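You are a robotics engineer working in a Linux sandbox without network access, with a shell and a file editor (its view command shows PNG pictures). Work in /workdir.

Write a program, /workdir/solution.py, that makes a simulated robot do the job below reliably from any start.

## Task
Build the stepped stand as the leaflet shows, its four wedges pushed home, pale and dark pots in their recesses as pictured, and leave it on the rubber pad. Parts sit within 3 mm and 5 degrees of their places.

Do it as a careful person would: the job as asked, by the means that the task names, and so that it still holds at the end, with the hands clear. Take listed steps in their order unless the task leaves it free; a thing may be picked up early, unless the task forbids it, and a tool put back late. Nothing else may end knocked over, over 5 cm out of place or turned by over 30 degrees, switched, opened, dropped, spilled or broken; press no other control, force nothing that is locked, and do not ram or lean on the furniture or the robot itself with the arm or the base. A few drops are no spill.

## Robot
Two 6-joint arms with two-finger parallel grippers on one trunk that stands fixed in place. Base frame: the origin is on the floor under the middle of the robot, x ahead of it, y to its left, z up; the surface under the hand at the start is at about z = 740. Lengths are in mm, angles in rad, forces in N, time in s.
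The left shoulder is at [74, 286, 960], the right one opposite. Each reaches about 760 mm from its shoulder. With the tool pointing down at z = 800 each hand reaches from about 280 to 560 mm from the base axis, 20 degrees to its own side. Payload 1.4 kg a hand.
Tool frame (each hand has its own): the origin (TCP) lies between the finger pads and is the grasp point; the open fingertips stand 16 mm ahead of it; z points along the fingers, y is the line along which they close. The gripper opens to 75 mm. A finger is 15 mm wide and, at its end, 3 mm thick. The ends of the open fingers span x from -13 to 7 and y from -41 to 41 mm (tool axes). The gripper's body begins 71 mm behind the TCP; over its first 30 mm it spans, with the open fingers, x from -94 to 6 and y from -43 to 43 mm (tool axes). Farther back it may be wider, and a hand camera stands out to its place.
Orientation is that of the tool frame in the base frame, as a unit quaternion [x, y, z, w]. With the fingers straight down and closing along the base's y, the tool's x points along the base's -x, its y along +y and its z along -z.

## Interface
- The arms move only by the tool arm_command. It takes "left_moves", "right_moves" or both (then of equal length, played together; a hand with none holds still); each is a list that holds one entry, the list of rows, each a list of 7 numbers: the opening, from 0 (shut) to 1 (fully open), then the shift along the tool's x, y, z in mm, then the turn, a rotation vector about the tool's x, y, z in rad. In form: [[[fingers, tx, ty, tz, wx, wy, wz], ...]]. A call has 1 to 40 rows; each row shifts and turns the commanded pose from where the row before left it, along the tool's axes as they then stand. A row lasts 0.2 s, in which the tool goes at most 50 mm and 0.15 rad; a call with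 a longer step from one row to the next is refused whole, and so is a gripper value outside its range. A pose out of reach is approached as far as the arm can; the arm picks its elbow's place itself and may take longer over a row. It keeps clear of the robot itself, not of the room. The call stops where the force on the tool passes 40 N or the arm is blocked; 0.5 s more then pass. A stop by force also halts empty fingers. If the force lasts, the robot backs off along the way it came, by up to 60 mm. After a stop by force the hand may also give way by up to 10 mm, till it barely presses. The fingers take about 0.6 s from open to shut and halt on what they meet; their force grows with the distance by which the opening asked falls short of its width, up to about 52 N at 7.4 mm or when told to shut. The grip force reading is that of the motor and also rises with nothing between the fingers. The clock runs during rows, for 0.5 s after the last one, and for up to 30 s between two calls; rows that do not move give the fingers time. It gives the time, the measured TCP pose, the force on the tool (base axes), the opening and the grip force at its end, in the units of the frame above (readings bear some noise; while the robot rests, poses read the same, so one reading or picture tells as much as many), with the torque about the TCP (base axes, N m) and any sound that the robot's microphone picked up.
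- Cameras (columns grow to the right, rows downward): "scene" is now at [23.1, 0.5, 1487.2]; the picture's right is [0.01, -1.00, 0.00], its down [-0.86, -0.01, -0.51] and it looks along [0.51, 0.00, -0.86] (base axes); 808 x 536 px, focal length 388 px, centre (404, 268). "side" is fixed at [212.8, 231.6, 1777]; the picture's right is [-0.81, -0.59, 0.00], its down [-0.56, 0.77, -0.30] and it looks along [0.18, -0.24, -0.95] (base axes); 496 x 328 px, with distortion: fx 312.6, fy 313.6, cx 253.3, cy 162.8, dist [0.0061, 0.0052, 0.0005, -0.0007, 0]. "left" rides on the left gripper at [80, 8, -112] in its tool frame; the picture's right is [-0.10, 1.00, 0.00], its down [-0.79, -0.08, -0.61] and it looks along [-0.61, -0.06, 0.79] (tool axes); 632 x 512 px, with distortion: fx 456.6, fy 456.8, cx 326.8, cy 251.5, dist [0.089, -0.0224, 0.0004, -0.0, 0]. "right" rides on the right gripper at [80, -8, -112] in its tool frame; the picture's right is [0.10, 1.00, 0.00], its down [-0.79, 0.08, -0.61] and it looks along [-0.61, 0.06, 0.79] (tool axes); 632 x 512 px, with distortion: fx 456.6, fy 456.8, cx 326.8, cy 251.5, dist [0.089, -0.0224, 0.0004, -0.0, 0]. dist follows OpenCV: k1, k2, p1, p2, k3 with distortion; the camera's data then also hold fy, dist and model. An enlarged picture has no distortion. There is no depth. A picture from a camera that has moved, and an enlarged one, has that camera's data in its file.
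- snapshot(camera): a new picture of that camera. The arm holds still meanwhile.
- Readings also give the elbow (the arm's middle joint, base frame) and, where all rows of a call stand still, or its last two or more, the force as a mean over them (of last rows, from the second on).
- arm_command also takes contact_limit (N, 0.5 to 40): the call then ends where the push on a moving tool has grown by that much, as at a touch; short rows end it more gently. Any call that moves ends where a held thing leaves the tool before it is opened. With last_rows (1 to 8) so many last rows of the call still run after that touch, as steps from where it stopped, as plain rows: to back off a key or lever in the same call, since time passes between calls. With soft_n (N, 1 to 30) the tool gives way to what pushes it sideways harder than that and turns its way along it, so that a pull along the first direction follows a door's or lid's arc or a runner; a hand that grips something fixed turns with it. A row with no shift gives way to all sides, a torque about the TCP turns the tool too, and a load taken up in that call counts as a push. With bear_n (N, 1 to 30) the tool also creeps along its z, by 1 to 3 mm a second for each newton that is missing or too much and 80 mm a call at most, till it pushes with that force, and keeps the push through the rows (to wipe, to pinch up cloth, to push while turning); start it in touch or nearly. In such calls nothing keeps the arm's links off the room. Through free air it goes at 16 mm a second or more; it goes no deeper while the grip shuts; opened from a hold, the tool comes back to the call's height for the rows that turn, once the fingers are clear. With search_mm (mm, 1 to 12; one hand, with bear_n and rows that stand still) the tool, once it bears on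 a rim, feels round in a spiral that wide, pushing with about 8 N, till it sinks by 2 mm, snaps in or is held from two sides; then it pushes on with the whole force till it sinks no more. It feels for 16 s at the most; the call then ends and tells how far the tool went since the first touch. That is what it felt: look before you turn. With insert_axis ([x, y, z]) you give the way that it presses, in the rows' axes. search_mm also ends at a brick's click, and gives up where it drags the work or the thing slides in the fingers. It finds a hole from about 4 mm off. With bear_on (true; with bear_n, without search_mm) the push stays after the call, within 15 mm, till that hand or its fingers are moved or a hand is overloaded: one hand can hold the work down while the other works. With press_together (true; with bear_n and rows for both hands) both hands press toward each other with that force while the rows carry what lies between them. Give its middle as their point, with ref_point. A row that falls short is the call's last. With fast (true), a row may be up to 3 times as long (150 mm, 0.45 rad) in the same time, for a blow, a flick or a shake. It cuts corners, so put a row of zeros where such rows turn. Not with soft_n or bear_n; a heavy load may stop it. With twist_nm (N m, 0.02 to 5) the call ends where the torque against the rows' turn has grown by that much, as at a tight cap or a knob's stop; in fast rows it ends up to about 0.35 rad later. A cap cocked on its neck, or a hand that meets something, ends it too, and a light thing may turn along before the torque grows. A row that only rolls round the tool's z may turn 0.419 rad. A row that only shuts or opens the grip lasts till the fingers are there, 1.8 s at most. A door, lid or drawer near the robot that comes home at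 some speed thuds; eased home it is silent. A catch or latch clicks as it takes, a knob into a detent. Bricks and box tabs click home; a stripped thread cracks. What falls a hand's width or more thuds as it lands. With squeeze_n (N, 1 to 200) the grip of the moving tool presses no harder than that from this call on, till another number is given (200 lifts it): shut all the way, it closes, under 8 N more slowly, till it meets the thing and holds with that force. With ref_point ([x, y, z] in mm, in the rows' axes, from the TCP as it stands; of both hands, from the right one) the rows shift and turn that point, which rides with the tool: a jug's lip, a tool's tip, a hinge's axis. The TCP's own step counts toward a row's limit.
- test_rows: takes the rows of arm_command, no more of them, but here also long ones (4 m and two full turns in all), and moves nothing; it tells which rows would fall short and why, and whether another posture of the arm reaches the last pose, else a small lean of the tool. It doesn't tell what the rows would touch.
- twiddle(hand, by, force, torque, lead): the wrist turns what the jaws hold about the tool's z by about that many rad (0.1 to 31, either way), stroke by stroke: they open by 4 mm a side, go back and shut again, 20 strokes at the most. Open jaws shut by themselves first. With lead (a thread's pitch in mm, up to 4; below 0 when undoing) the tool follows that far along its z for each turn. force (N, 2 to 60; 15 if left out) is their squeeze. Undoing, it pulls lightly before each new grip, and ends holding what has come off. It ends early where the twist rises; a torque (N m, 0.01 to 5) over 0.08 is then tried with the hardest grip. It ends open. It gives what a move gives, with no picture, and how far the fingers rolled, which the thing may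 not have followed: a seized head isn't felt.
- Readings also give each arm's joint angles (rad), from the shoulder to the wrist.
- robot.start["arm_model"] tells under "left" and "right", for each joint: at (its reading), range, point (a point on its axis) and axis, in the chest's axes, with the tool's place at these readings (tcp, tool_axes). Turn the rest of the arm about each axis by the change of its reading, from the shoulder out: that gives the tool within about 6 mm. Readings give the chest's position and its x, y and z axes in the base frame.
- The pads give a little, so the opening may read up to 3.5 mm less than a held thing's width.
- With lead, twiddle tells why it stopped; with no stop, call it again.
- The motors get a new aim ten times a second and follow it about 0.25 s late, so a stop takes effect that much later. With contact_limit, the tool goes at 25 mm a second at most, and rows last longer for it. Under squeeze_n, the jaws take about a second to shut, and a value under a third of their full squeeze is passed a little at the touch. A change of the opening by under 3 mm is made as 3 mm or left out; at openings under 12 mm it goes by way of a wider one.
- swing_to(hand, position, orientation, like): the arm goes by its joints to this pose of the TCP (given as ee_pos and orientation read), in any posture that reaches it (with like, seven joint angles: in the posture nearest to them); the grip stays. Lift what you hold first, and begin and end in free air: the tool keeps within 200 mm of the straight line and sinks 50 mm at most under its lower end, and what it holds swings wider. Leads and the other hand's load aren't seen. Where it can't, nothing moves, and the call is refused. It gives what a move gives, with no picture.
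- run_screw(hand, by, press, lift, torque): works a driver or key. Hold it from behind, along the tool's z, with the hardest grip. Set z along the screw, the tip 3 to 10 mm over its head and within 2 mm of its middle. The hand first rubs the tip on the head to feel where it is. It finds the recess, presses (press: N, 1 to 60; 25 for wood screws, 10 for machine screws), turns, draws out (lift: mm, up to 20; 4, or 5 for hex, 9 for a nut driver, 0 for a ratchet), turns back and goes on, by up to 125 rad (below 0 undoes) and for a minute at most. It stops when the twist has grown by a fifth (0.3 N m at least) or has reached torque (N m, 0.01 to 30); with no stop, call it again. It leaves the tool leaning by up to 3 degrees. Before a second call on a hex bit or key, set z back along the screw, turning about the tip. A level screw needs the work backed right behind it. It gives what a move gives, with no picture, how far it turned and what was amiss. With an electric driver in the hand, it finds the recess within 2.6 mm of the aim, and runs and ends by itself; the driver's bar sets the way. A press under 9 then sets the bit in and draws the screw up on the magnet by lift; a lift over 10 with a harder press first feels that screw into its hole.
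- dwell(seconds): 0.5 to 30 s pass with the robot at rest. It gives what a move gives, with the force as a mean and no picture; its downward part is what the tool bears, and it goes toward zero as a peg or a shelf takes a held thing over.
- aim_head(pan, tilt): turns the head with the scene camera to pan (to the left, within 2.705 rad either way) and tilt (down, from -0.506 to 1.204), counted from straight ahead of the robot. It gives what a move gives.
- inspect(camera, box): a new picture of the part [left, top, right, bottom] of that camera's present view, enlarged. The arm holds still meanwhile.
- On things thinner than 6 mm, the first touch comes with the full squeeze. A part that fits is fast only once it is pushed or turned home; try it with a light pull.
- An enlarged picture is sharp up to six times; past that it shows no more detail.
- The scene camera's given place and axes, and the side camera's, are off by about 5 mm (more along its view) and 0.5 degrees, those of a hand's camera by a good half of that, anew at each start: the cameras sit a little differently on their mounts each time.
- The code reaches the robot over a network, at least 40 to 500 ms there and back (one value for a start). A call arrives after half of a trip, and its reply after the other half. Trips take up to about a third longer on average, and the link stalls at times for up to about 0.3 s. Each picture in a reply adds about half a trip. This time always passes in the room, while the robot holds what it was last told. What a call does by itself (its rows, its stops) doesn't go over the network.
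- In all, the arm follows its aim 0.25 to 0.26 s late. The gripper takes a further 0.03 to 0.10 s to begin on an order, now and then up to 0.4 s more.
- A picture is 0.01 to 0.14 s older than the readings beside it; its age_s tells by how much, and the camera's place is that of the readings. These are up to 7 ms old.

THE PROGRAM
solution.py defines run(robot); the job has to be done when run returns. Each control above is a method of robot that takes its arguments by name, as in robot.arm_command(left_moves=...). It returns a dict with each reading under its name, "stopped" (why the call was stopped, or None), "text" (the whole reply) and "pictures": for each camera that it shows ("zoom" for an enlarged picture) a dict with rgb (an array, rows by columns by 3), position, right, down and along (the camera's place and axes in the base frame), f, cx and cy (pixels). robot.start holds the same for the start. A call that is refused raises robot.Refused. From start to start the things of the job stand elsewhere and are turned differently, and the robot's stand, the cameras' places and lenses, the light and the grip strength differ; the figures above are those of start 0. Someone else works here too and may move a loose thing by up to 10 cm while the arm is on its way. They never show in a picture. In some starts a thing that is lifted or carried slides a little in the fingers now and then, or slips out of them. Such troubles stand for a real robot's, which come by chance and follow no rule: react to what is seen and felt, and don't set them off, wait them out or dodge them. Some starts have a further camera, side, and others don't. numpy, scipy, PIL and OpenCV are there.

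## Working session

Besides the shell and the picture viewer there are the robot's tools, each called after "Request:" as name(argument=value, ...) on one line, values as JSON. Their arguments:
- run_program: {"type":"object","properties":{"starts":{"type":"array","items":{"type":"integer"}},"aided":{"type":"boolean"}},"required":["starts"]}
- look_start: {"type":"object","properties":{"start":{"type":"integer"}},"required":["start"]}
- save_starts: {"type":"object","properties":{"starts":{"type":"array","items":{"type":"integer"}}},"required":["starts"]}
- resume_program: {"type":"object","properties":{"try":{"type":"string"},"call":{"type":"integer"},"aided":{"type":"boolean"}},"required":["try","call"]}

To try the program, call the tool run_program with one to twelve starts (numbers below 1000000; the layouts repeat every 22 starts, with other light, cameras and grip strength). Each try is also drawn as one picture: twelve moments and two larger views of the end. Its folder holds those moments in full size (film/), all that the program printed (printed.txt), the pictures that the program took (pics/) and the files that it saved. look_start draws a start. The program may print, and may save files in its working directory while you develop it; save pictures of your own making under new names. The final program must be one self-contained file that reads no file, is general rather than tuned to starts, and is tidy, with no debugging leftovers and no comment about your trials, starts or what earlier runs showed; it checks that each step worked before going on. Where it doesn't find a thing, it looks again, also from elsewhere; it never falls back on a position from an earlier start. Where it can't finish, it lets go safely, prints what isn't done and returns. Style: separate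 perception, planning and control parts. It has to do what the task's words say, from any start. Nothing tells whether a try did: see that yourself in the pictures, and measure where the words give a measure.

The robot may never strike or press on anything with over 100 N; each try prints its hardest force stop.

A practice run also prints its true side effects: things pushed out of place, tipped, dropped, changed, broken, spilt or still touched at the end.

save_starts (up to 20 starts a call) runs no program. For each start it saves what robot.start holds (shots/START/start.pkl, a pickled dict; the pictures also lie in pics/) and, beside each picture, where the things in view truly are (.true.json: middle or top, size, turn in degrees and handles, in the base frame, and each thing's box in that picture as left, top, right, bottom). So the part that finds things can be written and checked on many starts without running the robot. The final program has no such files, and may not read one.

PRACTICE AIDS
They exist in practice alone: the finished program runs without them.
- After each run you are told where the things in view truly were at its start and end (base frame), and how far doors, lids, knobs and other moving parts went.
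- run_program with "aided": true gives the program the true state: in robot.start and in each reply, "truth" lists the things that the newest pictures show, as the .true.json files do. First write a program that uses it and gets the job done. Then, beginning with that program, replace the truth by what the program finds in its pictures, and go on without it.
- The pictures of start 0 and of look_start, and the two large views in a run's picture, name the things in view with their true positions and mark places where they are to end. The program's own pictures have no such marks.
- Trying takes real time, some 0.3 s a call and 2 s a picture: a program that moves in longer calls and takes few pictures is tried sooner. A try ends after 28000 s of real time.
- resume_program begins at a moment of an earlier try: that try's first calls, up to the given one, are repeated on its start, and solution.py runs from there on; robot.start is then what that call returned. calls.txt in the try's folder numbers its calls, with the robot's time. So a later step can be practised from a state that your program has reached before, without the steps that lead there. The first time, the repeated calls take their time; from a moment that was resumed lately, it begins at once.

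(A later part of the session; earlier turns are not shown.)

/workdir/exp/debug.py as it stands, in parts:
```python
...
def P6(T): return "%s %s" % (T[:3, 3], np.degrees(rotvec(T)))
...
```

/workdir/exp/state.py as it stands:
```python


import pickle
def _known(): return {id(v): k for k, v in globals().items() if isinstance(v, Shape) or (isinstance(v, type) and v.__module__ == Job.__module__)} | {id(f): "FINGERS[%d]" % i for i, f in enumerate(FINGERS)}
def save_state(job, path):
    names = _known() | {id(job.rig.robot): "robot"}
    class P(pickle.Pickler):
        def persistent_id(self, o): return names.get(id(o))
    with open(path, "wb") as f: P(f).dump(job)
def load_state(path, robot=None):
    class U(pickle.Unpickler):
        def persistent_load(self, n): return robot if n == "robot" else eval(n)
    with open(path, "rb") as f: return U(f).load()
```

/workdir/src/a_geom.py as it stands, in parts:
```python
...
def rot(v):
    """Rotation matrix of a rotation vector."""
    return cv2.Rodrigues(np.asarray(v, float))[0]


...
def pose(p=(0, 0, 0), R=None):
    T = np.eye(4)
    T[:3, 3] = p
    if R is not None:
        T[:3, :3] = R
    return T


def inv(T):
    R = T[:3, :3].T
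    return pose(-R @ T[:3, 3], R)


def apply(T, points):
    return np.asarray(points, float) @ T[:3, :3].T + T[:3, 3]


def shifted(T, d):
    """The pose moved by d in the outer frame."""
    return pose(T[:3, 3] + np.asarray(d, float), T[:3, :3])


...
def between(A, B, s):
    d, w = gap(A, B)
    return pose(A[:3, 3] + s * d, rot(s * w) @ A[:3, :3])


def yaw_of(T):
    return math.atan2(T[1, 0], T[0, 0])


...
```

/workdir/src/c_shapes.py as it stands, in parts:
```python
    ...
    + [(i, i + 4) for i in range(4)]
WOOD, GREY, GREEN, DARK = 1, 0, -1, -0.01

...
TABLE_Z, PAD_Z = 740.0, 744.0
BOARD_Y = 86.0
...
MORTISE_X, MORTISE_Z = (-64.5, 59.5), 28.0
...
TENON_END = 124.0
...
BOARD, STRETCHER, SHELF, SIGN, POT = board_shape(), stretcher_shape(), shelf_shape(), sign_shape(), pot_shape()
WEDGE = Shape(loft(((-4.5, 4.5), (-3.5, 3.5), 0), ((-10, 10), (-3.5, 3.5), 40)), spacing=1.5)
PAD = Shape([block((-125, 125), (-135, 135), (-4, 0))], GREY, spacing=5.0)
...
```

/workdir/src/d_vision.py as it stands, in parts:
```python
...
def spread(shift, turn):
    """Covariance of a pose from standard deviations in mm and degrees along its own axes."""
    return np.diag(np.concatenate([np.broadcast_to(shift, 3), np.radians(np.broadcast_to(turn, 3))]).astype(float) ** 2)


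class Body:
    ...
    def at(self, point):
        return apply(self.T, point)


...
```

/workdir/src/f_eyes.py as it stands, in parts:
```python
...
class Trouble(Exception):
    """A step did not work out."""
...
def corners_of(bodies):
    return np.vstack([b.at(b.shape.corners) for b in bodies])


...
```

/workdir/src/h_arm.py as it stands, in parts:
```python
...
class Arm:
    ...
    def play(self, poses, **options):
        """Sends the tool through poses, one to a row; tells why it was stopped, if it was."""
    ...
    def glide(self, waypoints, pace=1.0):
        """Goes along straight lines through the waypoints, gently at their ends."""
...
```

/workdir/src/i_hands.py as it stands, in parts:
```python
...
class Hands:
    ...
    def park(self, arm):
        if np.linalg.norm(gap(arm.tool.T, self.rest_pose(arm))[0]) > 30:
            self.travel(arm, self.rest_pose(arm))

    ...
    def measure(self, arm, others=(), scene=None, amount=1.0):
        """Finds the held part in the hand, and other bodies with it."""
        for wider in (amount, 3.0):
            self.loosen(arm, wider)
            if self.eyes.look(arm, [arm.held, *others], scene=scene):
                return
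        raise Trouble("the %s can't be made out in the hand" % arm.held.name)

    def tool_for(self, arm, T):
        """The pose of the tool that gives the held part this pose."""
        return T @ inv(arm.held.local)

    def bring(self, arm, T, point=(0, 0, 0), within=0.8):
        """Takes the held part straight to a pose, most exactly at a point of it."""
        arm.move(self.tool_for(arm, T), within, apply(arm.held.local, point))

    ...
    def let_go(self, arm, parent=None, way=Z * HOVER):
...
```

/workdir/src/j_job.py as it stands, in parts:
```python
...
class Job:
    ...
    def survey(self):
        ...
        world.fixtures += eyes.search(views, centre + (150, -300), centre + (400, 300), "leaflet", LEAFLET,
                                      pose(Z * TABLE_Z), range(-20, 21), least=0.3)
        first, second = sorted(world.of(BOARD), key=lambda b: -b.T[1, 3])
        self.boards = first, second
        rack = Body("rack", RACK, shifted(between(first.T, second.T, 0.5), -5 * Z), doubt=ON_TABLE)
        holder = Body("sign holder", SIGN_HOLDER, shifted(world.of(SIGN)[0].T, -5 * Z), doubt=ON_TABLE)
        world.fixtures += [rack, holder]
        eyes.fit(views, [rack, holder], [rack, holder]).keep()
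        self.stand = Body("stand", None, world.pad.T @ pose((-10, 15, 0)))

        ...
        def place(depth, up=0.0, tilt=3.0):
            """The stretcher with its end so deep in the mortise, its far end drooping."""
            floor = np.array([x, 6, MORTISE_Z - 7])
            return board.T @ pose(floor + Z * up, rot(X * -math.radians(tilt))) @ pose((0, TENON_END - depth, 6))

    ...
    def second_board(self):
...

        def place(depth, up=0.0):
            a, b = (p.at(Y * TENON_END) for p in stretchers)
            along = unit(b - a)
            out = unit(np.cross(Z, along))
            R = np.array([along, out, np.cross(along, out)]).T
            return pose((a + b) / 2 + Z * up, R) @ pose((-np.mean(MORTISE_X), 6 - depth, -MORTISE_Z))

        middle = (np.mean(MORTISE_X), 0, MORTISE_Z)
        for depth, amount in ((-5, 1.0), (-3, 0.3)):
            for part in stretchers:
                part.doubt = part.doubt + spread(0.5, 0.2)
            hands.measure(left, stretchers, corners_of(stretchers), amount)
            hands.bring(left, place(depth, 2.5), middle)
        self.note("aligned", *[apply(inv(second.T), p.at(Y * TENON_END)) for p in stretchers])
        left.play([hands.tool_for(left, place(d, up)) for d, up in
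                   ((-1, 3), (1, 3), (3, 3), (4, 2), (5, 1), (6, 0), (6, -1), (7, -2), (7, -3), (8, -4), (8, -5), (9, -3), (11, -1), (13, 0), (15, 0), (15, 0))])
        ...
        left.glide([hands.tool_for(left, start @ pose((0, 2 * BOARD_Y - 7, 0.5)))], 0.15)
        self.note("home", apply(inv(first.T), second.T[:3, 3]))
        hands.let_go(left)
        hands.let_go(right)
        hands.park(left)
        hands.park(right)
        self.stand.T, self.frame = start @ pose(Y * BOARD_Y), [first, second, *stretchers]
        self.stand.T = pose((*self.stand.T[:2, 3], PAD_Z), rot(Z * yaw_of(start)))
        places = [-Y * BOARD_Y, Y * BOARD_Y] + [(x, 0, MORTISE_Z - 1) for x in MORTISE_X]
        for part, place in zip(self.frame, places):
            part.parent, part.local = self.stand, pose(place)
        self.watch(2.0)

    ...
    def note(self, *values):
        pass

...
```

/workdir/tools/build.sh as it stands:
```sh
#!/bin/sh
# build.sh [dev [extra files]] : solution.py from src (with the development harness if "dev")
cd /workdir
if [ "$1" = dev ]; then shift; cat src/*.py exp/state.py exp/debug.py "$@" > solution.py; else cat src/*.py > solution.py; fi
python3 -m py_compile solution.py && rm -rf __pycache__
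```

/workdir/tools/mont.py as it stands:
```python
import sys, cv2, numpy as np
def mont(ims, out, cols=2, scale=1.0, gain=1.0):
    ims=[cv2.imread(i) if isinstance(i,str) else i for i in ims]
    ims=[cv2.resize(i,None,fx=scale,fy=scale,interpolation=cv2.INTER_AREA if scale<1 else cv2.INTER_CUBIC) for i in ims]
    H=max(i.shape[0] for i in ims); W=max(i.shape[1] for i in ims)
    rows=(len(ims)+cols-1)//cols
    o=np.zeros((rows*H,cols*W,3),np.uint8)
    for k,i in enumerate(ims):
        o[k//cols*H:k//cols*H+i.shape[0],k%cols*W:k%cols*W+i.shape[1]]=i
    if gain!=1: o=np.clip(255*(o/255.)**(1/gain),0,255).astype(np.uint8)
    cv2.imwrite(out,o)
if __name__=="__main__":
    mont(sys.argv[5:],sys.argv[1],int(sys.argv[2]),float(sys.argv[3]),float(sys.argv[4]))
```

```bash
cd /workdir; sed -n '/> second_board/,$p' runs/019_start6/log.txt | grep -v END | cut -c1-200 | head -90
```

```text
[127 190s] > second_board
[127 190s] STATE second_board 127
[127 190s] > let_go right
[128 191s]   r 2 at [381.2 -64.6 848.5] miss [-0.2  0.1 -0.6] F [ 1.3  0.9 -2.8] o 11.50
[129 192s]   r 1 at [381.2 -64.7 848.4] miss [-0.2  0.2 -0.5] F [ 0.7 -0.1  0.4] o 29.60
[130 194s]   r 7 at [381.9 -63.3 893.9] miss [-0.7 -1.4 -0.5] F [-0.5 -1.1 -1.2] o 29.60
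[130 194s] > route 
[130 194s]   route [[300.0, 400.0, 1000.0]] 0.0s
[131 199s]   l 22 at [300.9 400.4 999. ] miss [-0.9 -0.4  1. ] F [-0.3 -0.5 -0.2] o 45.90
[131 199s] > stand_board right board 
[131 199s] > choose right board  
[131 199s]   chose (array([28.,  0., 88.]), 'lean 40', 'merit -1.5') 0.0s
[131 199s] > take right board  
[131 199s] > route 
[131 199s]   route [[372.0, -223.0, 918.0], [372.0, -223.0, 893.0]] 0.1s
[132 202s]   r 11 at [ 372.3 -223.   893.5] miss [-0.4  0.3 -0.1] F [-1.   0.7  0.9] o 29.60
[133 202s]   fit 48 0.2s 595/0.76 | hand 0/0.00 d[-0.7  0.5 -0.1] [-0.1  0.   0.2]; board 107/0.82 d[0.7 0.4 0. ] [ 0.1 -0.  -0.1]
[134 204s]   r 5 at [ 373.2 -223.2  864.9] miss [-0.6  0.6 -0.5] F [ 0.2 -0.1  0.4] o 29.60
[135 204s]   fit 49 0.2s 605/0.74 | hand 0/0.00 d[ 0.4 -0.4  0.4] [0.  0.1 0.1]; board 114/0.79 d[-0.4 -0.1 -0. ] [0.1 0.  0.1]
[136 206s]   r 4 at [ 373.2 -222.9  850.8] miss [-0.9  0.   0.2] F [0.2 0.  1.1] o 29.60
[137 207s]   r 3 at [ 372.6 -223.1  848.9] miss [-0.4  0.2 -0.5] F [-0.4 -0.5  1.9] o 29.60
[138 208s]   r 1 at [ 372.5 -223.1  848.6] miss [-0.3  0.2 -0.2] F [ 0.7 -0.6  0.9] o 11.50
[139 210s]   r 6 at [ 366.4 -224.4  872.1] miss [6.1 1.3 6.5] F [ 0.3 -0.4 -3. ] o 11.50
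[140 210s]   fit 50 0.2s 655/0.76 | hand 87/0.78 d[ 0.4  1.2 -0.1] [-0.2 -0.  -0. ]; board 87/0.78 d[ 0.1 -0.5  0.1] [-0.1 -0.1 -0. ]
[140 210s] > route 
[140 210s] > route  
[140 210s]   route [[360.0, -175.0, 977.0], [336.0, -52.0, 1003.0], [376.0, 162.0, 861.0]] 0.5s
[140 210s]   route [[360.0, -175.0, 977.0], [336.0, -52.0, 1003.0], [376.0, 162.0, 861.0]] 2.7s
[141 220s]   r 30 at [374.9 158.4 858.3] miss [1.5 4.1 3.1] F [-0.5 -1.9 -0.3] o 11.50
[143 220s]   fit 51 0.3s 499/0.83 641/0.84 | hand 217/0.76 d[ 0.8 -0.7  1.2] [ 0.2  0.4 -0.4]; board 217/0.76 d[-1.9 -0.2  0.4] [-0.1  0.4  0.1]
[144 222s]   r 4 at [374.8 159.3 855.1] miss [ 2.9  3.1 -4.9] F [ 0.3 -0.3  1. ] o 11.50
[145 223s]   r 3 at [375.1 160.  855.2] miss [ 2.6  2.4 -5. ] F [0.  2.3 3.3] o 11.50
[146 225s]   r 3 at [376.5 160.8 854.5] miss [ 1.2  1.6 -4.3] F [-1.6 -1.1  5.2] o 11.50
[147 226s]   r 3 at [378.8 162.6 854.7] miss [-1.1 -0.2 -4.5] F [-1.6 -0.5  4.4] o 11.50
[148 227s]   r 3 at [379.5 162.4 854.6] miss [-1.8  0.  -4.4] F [-1.8 -2.2  3.8] o 11.50
[149 230s]   r 9 at [382.  162.3 853.9] miss [ -4.3   0.2 -13.7] F [-1.5 -0.7  7.9] o 11.50
[149 230s] > let_go right
[150 231s]   r 2 at [382.  162.4 854.9] miss [-0.1 -0.2 -0.9] F [-1.9 -3.4  0.2] o 11.50
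[151 232s]   r 1 at [382.  162.4 854.9] miss [-0.1 -0.2 -0.9] F [-1.4 -3.6 -0.6] o 29.60
[152 234s]   r 7 at [382.2 164.8 894.3] miss [-0.2 -2.3  5.6] F [-0.1  0.3  0.7] o 29.60
[152 234s] > choose right board 
[152 234s]   chose (array([28.,  0., 88.]), 'lean 35', 'merit -0.8') 0.0s
[152 234s] > take right board  
[152 234s] > route 
[152 234s] > route  
[152 234s]   route [[381.0, 101.0, 909.0], [380.0, -65.0, 894.0]] 0.1s
[152 234s]   route [[381.0, 101.0, 909.0], [380.0, -65.0, 894.0]] 0.4s
[153 238s]   r 14 at [381.3 -64.  892.4] miss [-0.9 -0.7  2. ] F [-0.2  0.5 -0.6] o 29.60
[154 238s]   fit 52 0.1s 607/0.88 | hand 0/0.00 d[-0.7  0.4 -0.8] [0.1 0.1 0. ]; board 109/0.78 d[-0.4  0.6 -0.1] [ 0.3  0.  -0.3]
[155 240s]   r 5 at [382.3 -65.2 862.6] miss [-2.3  0.5  2.7] F [0.6 0.4 0.1] o 29.60
[156 241s]   r 3 at [380.1 -65.7 863.7] miss [-0.1  1.   1.7] F [ 0.1 -0.8 -0.7] o 29.60
[157 242s]   r 3 at [378.6 -63.4 865.2] miss [ 1.4 -1.3  0.1] F [-0.2 -0.6  0. ] o 29.60
[158 244s]   r 3 at [378.7 -63.7 866. ] miss [ 1.3 -1.  -0.7] F [ 0.   0.2 -0.5] o 29.60
[159 245s]   r 3 at [380.6 -64.4 866.4] miss [-0.6 -0.4 -1.1] F [ 0.   0.5 -0.7] o 29.60
[160 245s]   fit 53 0.2s 708/0.83 | hand 0/0.00 d[ 0.3  0.3 -0.6] [-0.   0.1  0.1]; board 139/0.75 d[ 0.2 -0.1 -0.3] [-0.   0.1  0.1]
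[161 247s]   r 4 at [381.5 -65.9 852.8] miss [-1.2  1.2 -1.3] F [-0.9 -0.1  0.6] o 29.60
[162 248s]   r 3 at [381.4 -65.6 852.8] miss [-1.1  0.9 -1.2] F [-0.1 -0.4  0.7] o 29.60
[163 249s]   r 3 at [379.2 -64.2 850.9] miss [ 1.2 -0.5  0.6] F [ 0.  -1.  -0.3] o 29.60
[164 250s]   r 3 at [379.1 -64.6 848.6] miss [ 1.2 -0.1  0.4] F [-1.2  0.1  0.3] o 29.60
[165 252s]   r 3 at [380.8 -63.9 848.7] miss [-0.5 -0.8  0.3] F [ 0.   0.2 -0.1] o 29.60
[166 253s]   r 3 at [379.4 -63.6 847.7] miss [ 1.  -1.1  1.3] F [0.1 0.6 0.7] o 29.60
[167 254s]   r 3 at [380.1 -64.9 847.9] miss [0.3 0.2 1.1] F [ 0.7 -0.3 -0.1] o 29.60
[168 256s]   r 3 at [380.8 -65.3 850.8] miss [-0.4  0.5 -1.8] F [ 0.  -0.4 -0.6] o 29.60
[169 257s]   r 1 at [381.7 -64.5 851.2] miss [-1.3 -0.2 -2.2] F [ 1.2 -0.3 -0.8] o 11.50
[169 257s] > choose left board  
[169 257s]   chose (array([28.,  0., 88.]), 'lean 45', 'merit -2.2') 0.0s
[169 257s] > take left board  
[169 257s] > route 
[169 257s]   route [[313.0, 270.0, 964.0], [380.0, 162.0, 899.0]] 0.1s
[170 260s]   l 15 at [382.1 165.3 898.3] miss [-2.2 -3.1  1.2] F [-0.1  1.3  0.2] o 30.00
[171 260s]   fit 54 0.1s 347/0.65 | hand 0/0.00 d[-1.6  0.1 -0.7] [-0.2  0.1  0.4]; board 141/0.52 d[0.7 1.4 0. ] [-0.6  0.  -0.6]
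[172 262s]   l 5 at [381.  163.6 870. ] miss [-0.5  0.9  0.5] F [-0.6 -0.3  0. ] o 30.00
[173 262s]   fit 55 0.1s 369/0.72 | hand 0/0.00 d[0.3 0.  0.1] [ 0.  -0.1 -0. ]; board 121/0.51 d[-0.2  0.3 -0.1] [-0.2  0.  -0. ]
[174 264s]   l 4 at [381.8 165.4 856.8] miss [-1.5 -0.2  0.1] F [-0.2 -1.3  0. ] o 30.00
[175 266s]   l 3 at [380.5 167.3 856. ] miss [-0.2 -2.1  1. ] F [ 0.9  0.8 -0.7] o 30.00
[176 267s]   l 3 at [380.5 165.2 856.6] miss [-0.1 -0.   0.4] F [1.7 0.5 0.1] o 30.00
[177 268s]   l 3 at [381.1 164.  856.8] miss [-0.8  1.2 -2.3] F [-0.2 -0.2  0.6] o 30.00
[178 269s]   l 3 at [379.9 165.5 853.7] miss [ 0.5 -0.3  0.7] F [-0.2 -0.5  0.6] o 30.00
[179 271s]   l 3 at [379.5 165.4 853.7] miss [ 0.9 -0.2  0.8] F [ 0.8 -0.4  0.1] o 30.00
[180 272s]   l 3 at [379.4 164.6 853.7] miss [0.9 0.6 0.8] F [0.3 0.5 0. ] o 30.00
[181 273s]   l 3 at [380.6 165.8 855.1] miss [-0.2 -0.6 -0.6] F [-0.7  0.1  0. ] o 30.00
[182 274s]   l 1 at [381.5 165.4 855.7] miss [-1.1 -0.2 -1.2] F [ 0.3  0.1 -1. ] o 11.50
[183 274s]   fit 56 0.1s 475/0.95 | stretcher 246/0.96 d[-0.  -1.4 -1. ] [-0.5 -1.2 -0.4]; stretcher 229/0.93 d[ 0.3 -0.2 -0.7] [-0.2 -0.7 -0. ]
[184 277s]   r 9 at [381.7 -72.7 851. ] miss [-0.2  0.6 -3.6] F [-0.6  0.1  2.6] o 11.50
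[186 277s]   fit 57 0.3s 740/0.78 663/0.85 | hand 220/0.78 d[ 0.4  0.3 -0.2] [-0. -0.  0.]; board 220/0.78 d[-0.4 -0.4 -0.4] [-0.1  0.5  0.1]; stretcher 254/0.96 d[ 0.3 -2.8  4.2] [ 3.6 -0.3  0.1]; st
[186 277s] NOTE tilt [ 2.8  0.2 -0.6] [359.2 -67.  744.4] [295.9 145.5 760.9] [417.9 141.8 762.5] [-5.7 -1.3  0.5] [-5.6 -1.2  0.8]
[187 280s]   r 9 at [381.  -79.6 850.8] miss [-0.   1.1 -3. ] F [0.8 0.4 1.9] o 11.50
[189 280s]   fit 58 0.3s 698/0.80 725/0.87 | hand 258/0.73 d[-0.  -0.3  0.1] [ 0.1 -0.   0. ]; board 258/0.73 d[ 0.2  0.  -0. ] [-0.  -0.  -0.1]; stretcher 262/0.97 d[ 0.6 -2.4  5.5] [ 3.8 -0.2 -0.3];
[189 280s] NOTE tilt [ 6.4  0.  -0.8] [359.6 -67.8 744.6] [296.8 143.5 774.8] [419.1 142.  775.7] [-5.4 -1.4  0.5] [-5.6 -1.1  0.8]
[191 280s]   fit 59 0.3s 391/0.65 725/0.90 | hand 77/0.46 d[ 0.6 -0.1 -0.8] [-0.1 -0.2  0.2]; board 77/0.46 d[-4.4  0.4 -0.8] [-0.9  2.2 -0.6]; stretcher 263/0.96 d[-0.1 -0.   0.2] [ 0. -0.  0.]; stre
```

View /workdir/runs/019_start6/film.png

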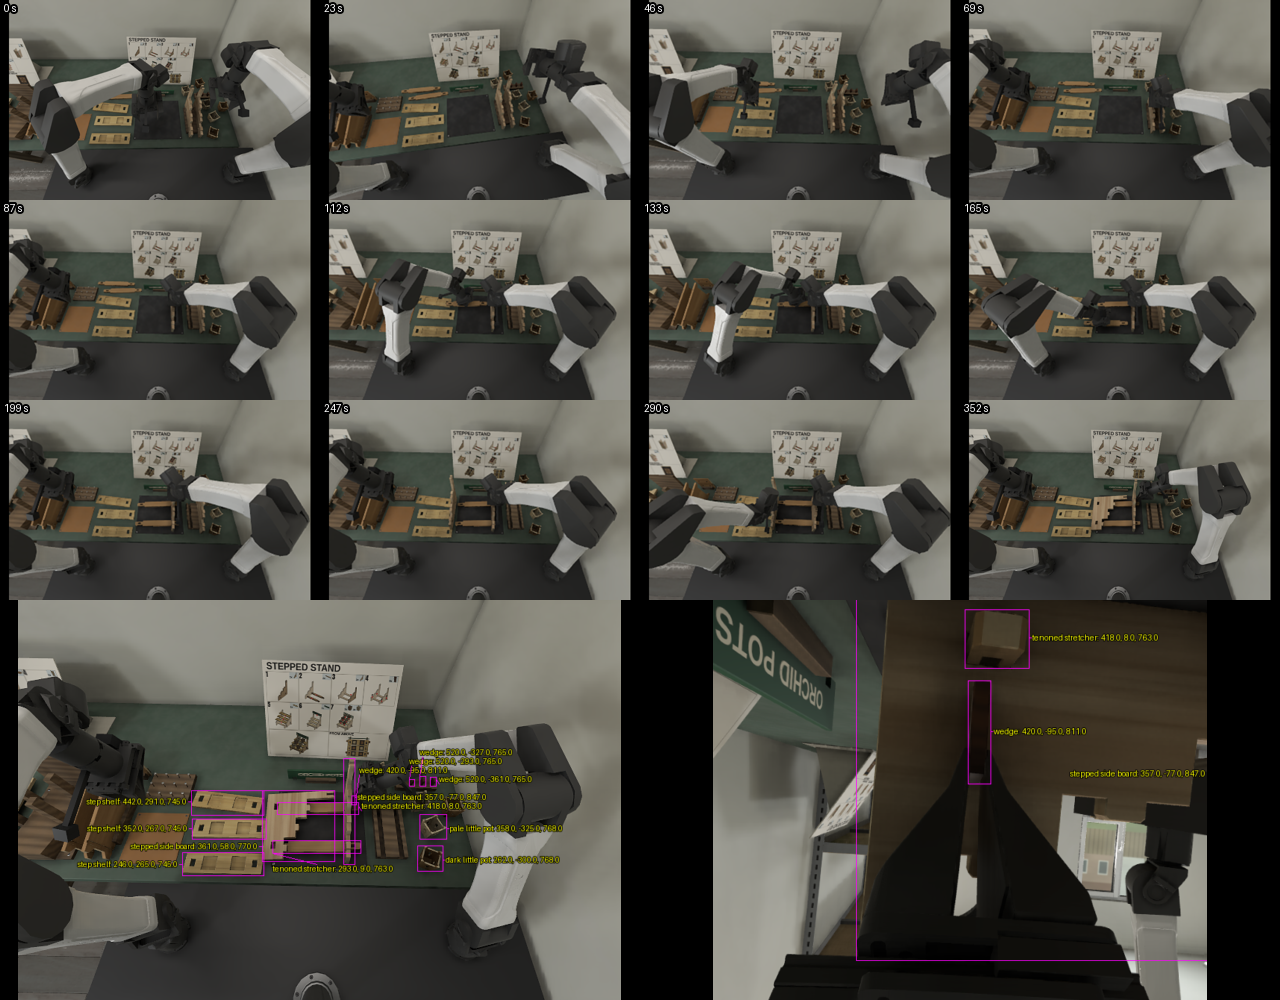

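```bash
cd /workdir && sed -n '/fit 59/,$p' runs/019_start6/log.txt | grep -v END | cut -c1-190 | head -70; python3 tools/mont.py pics/a.png 2 0.8 1.2 runs/019_start6/f059_0.jpg runs/019_start6/f059_1.jpg runs/019_start6/f060_0.jpg $(ls runs/019_start6/f0*_0.jpg | tail -3 | head -1)
```

```text
[191 280s]   fit 59 0.3s 391/0.65 725/0.90 | hand 77/0.46 d[ 0.6 -0.1 -0.8] [-0.1 -0.2  0.2]; board 77/0.46 d[-4.4  0.4 -0.8] [-0.9  2.2 -0.6]; stretcher 263/0.96 d[-0.1 -0.   0.2] [ 0. -0. 
[193 280s]   fit 60 0.3s 400/0.73 725/0.90 | hand 99/0.76 d[ 0.6 -0.4 -0.8] [-0.2 -0.2  0.1]; board 99/0.76 d[-7.9  0.1  1.9] [-0.3  8.1  0.3]; stretcher 263/0.96 d[-0.1 -0.   0.2] [ 0.1 -0.
[194 284s]   l 6 at [370.1 157.3 854.6] miss [ 2.7 -4.5  1.6] F [-0.4  0.4 -0.4] o 11.50
[195 286s]   l 3 at [370.7 154.9 854.4] miss [ 2.1 -2.1  1.7] F [-1.   1.9  0.9] o 11.50
[196 287s]   l 3 at [371.4 151.4 854.6] miss [1.5 1.4 1.5] F [-1.4  0.7 -1.3] o 11.50
[197 288s]   l 3 at [372.7 151.9 854.6] miss [0.2 0.9 1.5] F [-0.1  0.3  0.3] o 11.50
[198 290s]   l 3 at [372.5 151.9 854.6] miss [0.4 0.9 1.5] F [ 0.1  0.  -0.7] o 11.50
[200 290s]   fit 61 0.2s 313/0.71 645/0.89 | hand 130/0.64 d[ 0.   0.6 -0.5] [-0.1  0.   0.1]; board 130/0.64 d[-1.2  0.1  0.2] [ 0.   0.7 -0.2]; stretcher 263/0.95 d[ 0.  -0.1 -0.1] [-0.1  
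[201 292s]   l 4 at [371.8 152.4 855.3] miss [ 0.7 -1.7  0.8] F [-0.5  0.4 -0.2] o 11.50
[202 293s]   l 3 at [371.6 150.5 856.2] miss [ 0.9  0.3 -0. ] F [0.6 0.6 0.2] o 11.50
[203 294s]   l 3 at [372.  149.5 855. ] miss [0.4 1.3 1.1] F [ 0.2 -0.2 -1. ] o 11.50
[204 296s]   l 3 at [372.6 150.4 855.2] miss [-0.1  0.4  0.9] F [-0.1  0.4 -1.3] o 11.50
[205 297s]   l 3 at [372.7 151.7 856.1] miss [-0.3 -1.   0. ] F [-0.3 -0.6 -1.7] o 11.50
[205 297s] NOTE aligned [-63.4  -9.9  25.4] [ 58.1 -10.   25.6]
[206 301s]   l 16 at [370.8 143.7 849.3] miss [  1.5 -10.9   4.3] F [-0.1  2.5 -0.8] o 11.50
[206 301s] NOTE entered [-60.9  -3.6  31.6] [60.6 -5.5 32.8]
[207 303s]   l 9 at [369.2 139.1 848. ] miss [  2.9 -17.3   5.6] F [ 0.2  3.1 -0.5] o 11.50
[208 306s]   r 13 at [381.3 -67.9 850.7] miss [-0.3  3.4 -2.8] F [-0.8 -1.9  1.3] o 11.50
[209 310s]   l 13 at [370.7 130.3 845. ] miss [  4.8 -30.5   3.8] F [-1.8  5.1  1.8] o 11.50
[209 310s] NOTE home [ -7.1 216.    2.6]
[209 310s] > let_go left
[210 311s]   l 3 at [370.7 132.1 845.6] miss [ 0.  -1.8 -0.6] F [ 0.3 -0.2 -0.2] o 11.50
[211 312s]   l 1 at [370.8 131.9 845.6] miss [-0.  -1.6 -0.6] F [0.1 0.5 0. ] o 29.60
[212 314s]   l 7 at [372.  131.5 891.8] miss [-1.2  0.4 -1.2] F [ 0.5  1.2 -1.2] o 29.60
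[212 314s] > let_go right
[213 315s]   r 2 at [381.3 -68.3 851. ] miss [-0.2  0.1 -0.4] F [-0.8  0.4  0.6] o 11.50
[214 316s]   r 1 at [381.3 -68.3 851. ] miss [-0.2  0.1 -0.4] F [-0.5 -0.5 -0.2] o 29.60
[215 318s]   r 7 at [380.9 -68.3 895.8] miss [0.3 0.  0.1] F [ 0.1  0.3 -0.6] o 29.60
[215 318s] > route 
[215 318s]   route [[300.0, 400.0, 1000.0]] 0.0s
[216 322s]   l 15 at [300.8 399.4 999.5] miss [-0.8  0.6  0.5] F [-1.4  0.2 -0.6] o 29.60
[216 322s] > route 
[216 322s]   route [[290.0, -342.0, 1015.0]] 0.0s
[217 326s]   r 15 at [ 289.2 -341.6 1015.3] miss [ 0.8 -0.3 -0.3] F [-0.9  0.4 -0.1] o 29.60
[217 326s] > watch 
[217 326s] > slacken 
[218 326s]   fit 62 0.2s 1191/0.57 | stand 1191/0.57 d[-4.1 -2.7  0. ] [-0.  -0.   1.8]; board 343/0.83 d[ 1.  -2.   0.1] [-0.6  0.  -1.7]; board 358/0.12 d[-0.3  1.5  0. ] [ 0.1 -0.  -0.5];
[218 326s] NOTE stand [356.5  17.8 744. ] [-0. -0.  1.] (np.int64(1191), 0.5660167981385356)
[218 326s] NOTE board [  1.  -88.    0.1] [-0.6  0.  -1.7] (np.int64(343), 0.8346545813092245)
[218 326s] NOTE board [-0.3 87.5  0. ] [ 0.1 -0.  -0.5] (np.int64(358), 0.1166086448703847)
[218 326s] NOTE stretcher [-64.8   1.3  27. ] [-0. -1.  1.] (np.int64(259), 0.7905400324394273)
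[218 326s] NOTE stretcher [58.4 -1.4 27. ] [-0.  -1.3  1.9] (np.int64(231), 0.5785622242007504)
[218 326s] > wedges
[218 326s] STATE wedges 218
[220 326s]   fit 63 0.0s 0/0.00 130/0.82 | wedge holder 130/0.82 d[-0.3 -0.8  0. ] [-0.  -0.   0.1]
[221 326s]   fit 64 0.1s 315/0.84 | wedge 77/0.85 d[-0.2 -0.  -0. ] [-0.6 -0.3 -0.2]; wedge 77/0.86 d[-0.6 -0.  -0. ] [-0.7  0.1 -0.3]; wedge 78/0.82 d[-0.5 -0.1 -0. ] [-0.7  0.1 -0.2]; wedg
[221 326s] > wedge  
[221 326s] STATE wedge 221
[221 326s] NOTE wedge [ 522.9 -250.7  745. ] [-0.6 -0.3 -0.1]
[221 326s] > choose right wedge   
[221 326s]   chose (array([-1.,  0., 29.]), 'lean 44', 'merit -1.4') 0.1s
[221 326s] > take right wedge  
[221 326s] > route 
[221 326s]   route [[513.0, -250.0, 834.0]] 0.0s
[222 331s]   r 15 at [ 513.6 -252.6  834.6] miss [-0.3  2.4 -0.7] F [-0.8 -0.3  1.1] o 18.50
[223 331s]   fit 65 0.2s 535/0.77 | hand 0/0.00 d[1.3 0.9 0.9] [-0.   0.3  0.2]; wedge 50/0.92 d[-0.2  0.6 -0. ] [1.2 0.1 0.7]
[224 333s]   r 5 at [ 512.8 -250.7  805.1] miss [ 0.4 -0.  -0.2] F [-0.2  0.6  0. ] o 18.50
[225 333s]   fit 66 0.2s 472/0.74 | hand 0/0.00 d[-0.1  0.3  0.3] [ 0.   0.1 -0.1]; wedge 45/0.90 d[ 0.2 -0.1  0. ] [-0.  -0.2  0.4]
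[226 335s]   r 4 at [ 512.9 -253.2  791.5] miss [ 0.2  2.4 -0.1] F [ 0.  -0.6  1.6] o 18.50
[227 336s]   r 3 at [ 512.4 -251.9  790.8] miss [0.8 1.1 0.6] F [-0.9 -1.3 -0.5] o 18.50
[228 337s]   r 3 at [ 512.8 -250.1  788.3] miss [ 0.4 -0.7  0.6] F [-0.8  0.1  0. ] o 18.50
[229 339s]   r 3 at [ 514.1 -249.7  789.3] miss [-1.  -1.1 -0.4] F [-0.3  1.1 -0.1] o 18.50
[230 340s]   r 3 at [ 512.3 -249.7  788.1] miss [ 0.9 -1.1  0.8] F [ 1.   0.9 -0.4] o 18.50
[231 341s]   r 3 at [ 512.8 -251.1  788.6] miss [0.3 0.3 0.3] F [-0.1  0.6 -0.5] o 18.50
[232 342s]   r 1 at [ 512.8 -251.4  788.5] miss [0.4 0.5 0.4] F [-0.3  0.1  0.1] o 5.50
[233 344s]   r 6 at [ 512.2 -252.6  811.7] miss [0.6 1.3 1.8] F [ 0.3  0.3 -0.9] o 5.50
[234 344s]   fit 67 0.2s 509/0.75 | hand 38/0.84 d[0.4 0.3 0.4] [-0.   0.2  0.1]; wedge 38/0.84 d[-1.  -0.3  0.4] [-0.2  1.5  0.1]
[234 344s] > route 
[234 344s]   route [[438.0, -227.0, 825.0], [419.0, -99.0, 832.0]] 0.1s
[235 351s]   r 29 at [ 420.8 -101.5  832.6] miss [-1.5  2.3 -0.4] F [ 0.  -0.5  0.7] o 5.50
```

View /workdir/pics/a.png

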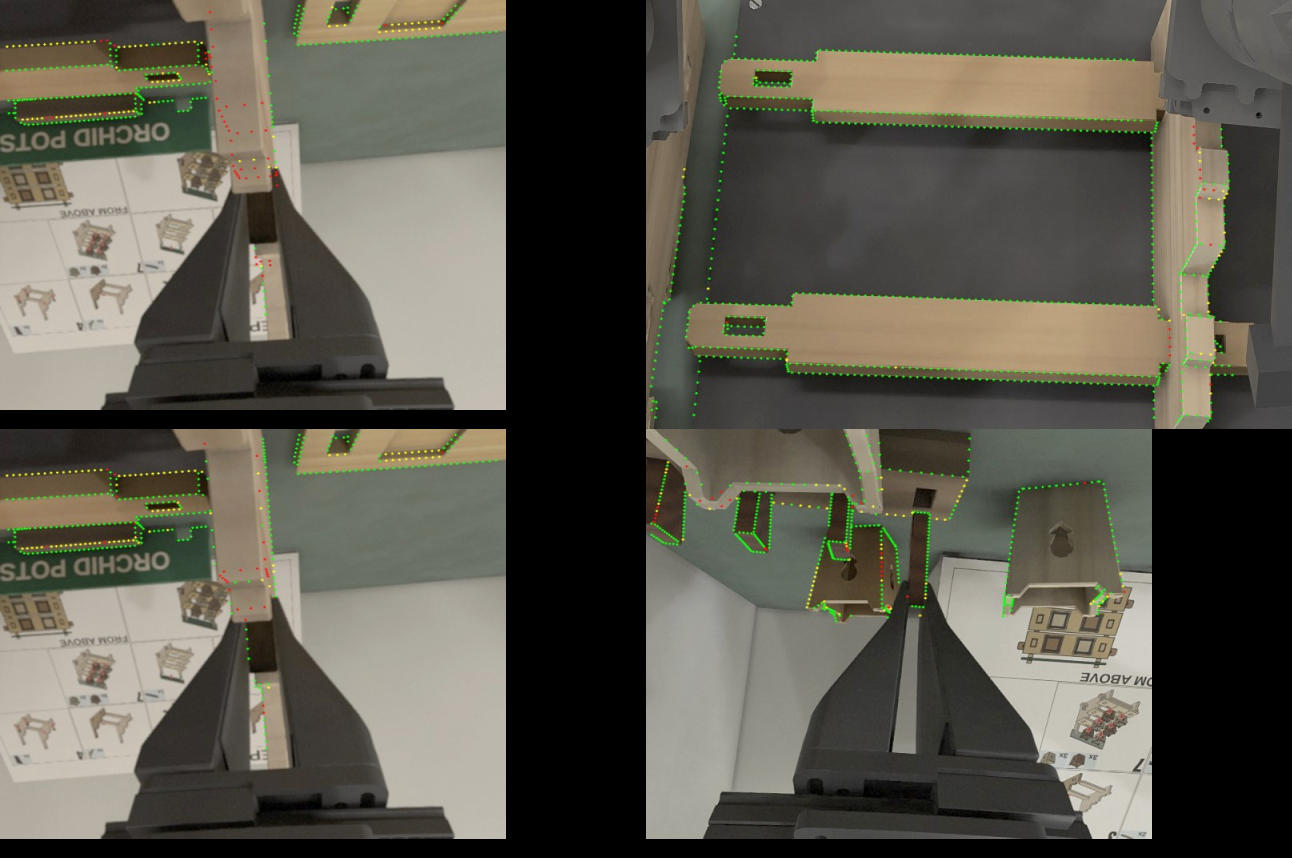

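```bash
cd /workdir && grep -E "fit (68|69)" runs/019_start6/log.txt | cut -c1-250; ls runs/019_start6/pics | tail -4; python3 - <<'E'
import cv2,numpy as np,glob
a=cv2.imread('runs/019_start6/f068_0.jpg')[0:330,150:480]; b=cv2.imread(sorted(glob.glob('runs/019_start6/pics/*right.png'))[-1])[0:330,150:480]
b=np.clip(b*3.0,0,255).astype(np.uint8)
cv2.imwrite('pics/a.png',cv2.resize(np.hstack([a,b]),None,fx=1.7,fy=1.7,interpolation=cv2.INTER_CUBIC))
E
```

```text
[236 351s]   fit 68 0.2s 332/0.77 | hand 13/0.55 d[-0.2 -1.2  1. ] [-0.1 -0.1  0.2]; wedge 13/0.55 d[ 0.8 -0.   0.3] [ 0.1 -1.6 -0. ]; stand 149/0.65 d[-0.2  0.4 -0. ] [-0.  0. -0.]
[237 351s]   fit 69 0.2s 335/0.77 | hand 16/0.60 d[-0.1 -1.2  0.9] [-0.1 -0.1  0.2]; wedge 16/0.60 d[ 2.1  1.3 -0. ] [ 1.2 -1.6 -0.2]; stand 149/0.64 d[-0.2  0.4 -0. ] [-0.  0.  0.]
272_right.json
272_right.png
273_right.json
273_right.png
```

View /workdir/pics/a.png

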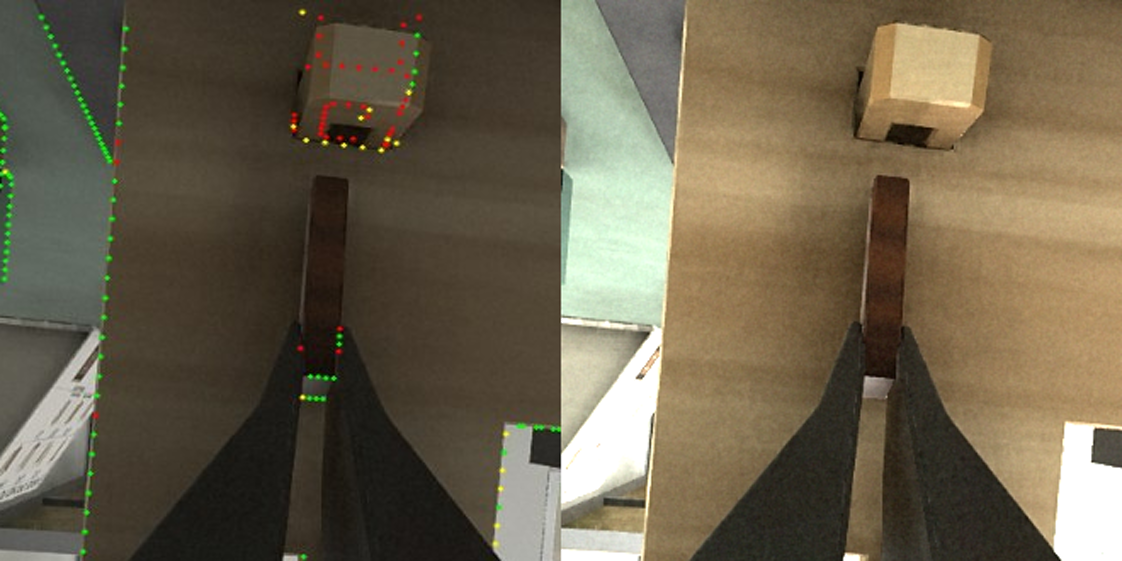

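```bash
cd /workdir && python3 - <<'E'
s=open('src/c_shapes.py').read()
s=s.replace("WOOD, GREY, GREEN, DARK = 1, 0, -1, -0.01","RED_WOOD, WOOD, GREY, DARK, GREEN = 2, 1, 0, -0.01, -1")
s=s.replace("(-3.5, 3.5), 40)), spacing=1.5)","(-3.5, 3.5), 40)), RED_WOOD, 1.5)")
open('src/c_shapes.py','w').write(s)
s=open('src/j_job.py').read()
s=s.replace("pose((-10, 15, 0))","pose((-10, -14, 0))")
a=s.index("        middle = (np.mean(MORTISE_X), 0, MORTISE_Z)"); b=s.index("        places = [-Y")
s=s[:a]+'''        def entered():
            return min(6 + apply(inv(second.T), p.at(Y * TENON_END))[1] for p in stretchers)

        middle = (np.mean(MORTISE_X), 0, MORTISE_Z)
        for reach in (3, 4, 5):
            for depth, amount in ((-6, 1.0), (-3, 0.3)):
                for part in stretchers:
                    part.doubt = part.doubt + spread(amount, 0.3 * amount)
                hands.measure(left, stretchers, corners_of(stretchers + [second]), amount)
                hands.bring(left, place(depth, reach), middle)
            self.note("aligned", *[apply(inv(second.T), p.at(Y * TENON_END)) for p in stretchers])
            way = [(-1, 1), (1, 1), (3, 1), (4, 0.7), (5, 0.3), (6, 0), (6, -0.3), (7, -0.7), (7, -1), (8, -1.3), (8, -1.6),
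                   (9, -1), (11, -0.3), (13, 0), (15, 0), (15, 0)]
            left.play([hands.tool_for(left, place(depth, up * reach)) for depth, up in way])
            self.note("entered", *[apply(inv(second.T), p.at(Y * TENON_END)) for p in stretchers])
            if entered() > 9:
                break
            hands.bring(left, place(-6, reach), middle, 2.0)
        else:
            raise Trouble("the second board does not go onto the tenons")
        left.glide([hands.tool_for(left, place(22))], 0.15)
        right.glide([hands.tool_for(right, shifted(start, -4 * Z))], 0.15)
        home = start @ pose(Y * 22)
        left.glide([hands.tool_for(left, home @ pose((0, 2 * BOARD_Y, -3)))], 0.15)
        right.glide([hands.tool_for(right, home @ pose((0, 8, -1)))], 0.15)
        self.note("home", P6(inv(first.T) @ second.T))
        middle = between(first.T, second.T, 0.5)
        hands.let_go(left)
        hands.let_go(right)
        hands.park(left)
        hands.park(right)
        self.frame = [first, second, *stretchers]
        self.stand.T = pose((*middle[:2, 3], PAD_Z), rot(Z * yaw_of(middle)))
'''+s[b:]
open('src/j_job.py','w').write(s)
E
tools/build.sh dev
```

```text
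(no output)
```

Request:
run_program(starts=[6])

```text
start 6: the program ran to its end; ended at 298 s after 199 calls; force stops 0; side effects: stand side is still touched; stand side is still touched; picture: runs/020_start6/film.png
truly, at the start (base frame, mm): rubber pad top [365.0, 0.0, 744.0], turned -90.0 degrees; stepped side board middle [349.0, -179.0, 847.0], turned 0.0 degrees; stepped side board middle [349.0, -231.0, 847.0], turned 0.0 degrees; tenoned stretcher middle [522.0, 248.0, 746.0], turned -87.0 degrees; tenoned stretcher middle [577.0, 299.0, 746.0], turned -91.0 degrees; wedge middle [520.0, -259.0, 765.0], turned 0.0 degrees; wedge middle [520.0, -293.0, 765.0], turned 0.0 degrees; wedge middle [520.0, -327.0, 765.0], turned 0.0 degrees; wedge middle [520.0, -361.0, 765.0], turned 0.0 degrees; step shelf middle [246.0, 261.0, 745.0], turned -91.0 degrees; pale little pot middle [549.0, -188.0, 768.0], turned -72.0 degrees; dark little pot middle [262.0, -300.0, 768.0], turned 67.0 degrees; step shelf middle [353.0, 260.0, 745.0], turned -91.0 degrees; dark little pot middle [613.0, -289.0, 768.0], turned 17.0 degrees; pale little pot middle [358.0, -325.0, 768.0], turned -67.0 degrees; step shelf middle [442.0, 291.0, 745.0], turned -96.0 degrees
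truly, at the end (base frame, mm): rubber pad top [365.0, 0.0, 744.0], turned -90.0 degrees; stepped side board middle [358.0, -119.0, 847.0], turned -1.0 degrees; stepped side board middle [354.0, 126.0, 855.0], turned 0.0 degrees; tenoned stretcher middle [416.0, 16.0, 750.0], turned -86.0 degrees; tenoned stretcher middle [296.0, -24.0, 769.0], turned -91.0 degrees; wedge middle [520.0, -259.0, 765.0], turned 0.0 degrees; wedge middle [520.0, -293.0, 765.0], turned 0.0 degrees; wedge middle [520.0, -327.0, 765.0], turned 0.0 degrees; wedge middle [520.0, -361.0, 765.0], turned 0.0 degrees; step shelf middle [246.0, 261.0, 745.0], turned -91.0 degrees; pale little pot middle [549.0, -188.0, 768.0], turned -72.0 degrees; dark little pot middle [262.0, -300.0, 768.0], turned 67.0 degrees; step shelf middle [353.0, 260.0, 745.0], turned -91.0 degrees; dark little pot middle [613.0, -289.0, 768.0], turned 17.0 degrees; pale little pot middle [358.0, -325.0, 768.0], turned -67.0 degrees; step shelf middle [442.0, 291.0, 745.0], turned -96.0 degrees
<run_path>.Trouble: the board can't be made out in the hand
```

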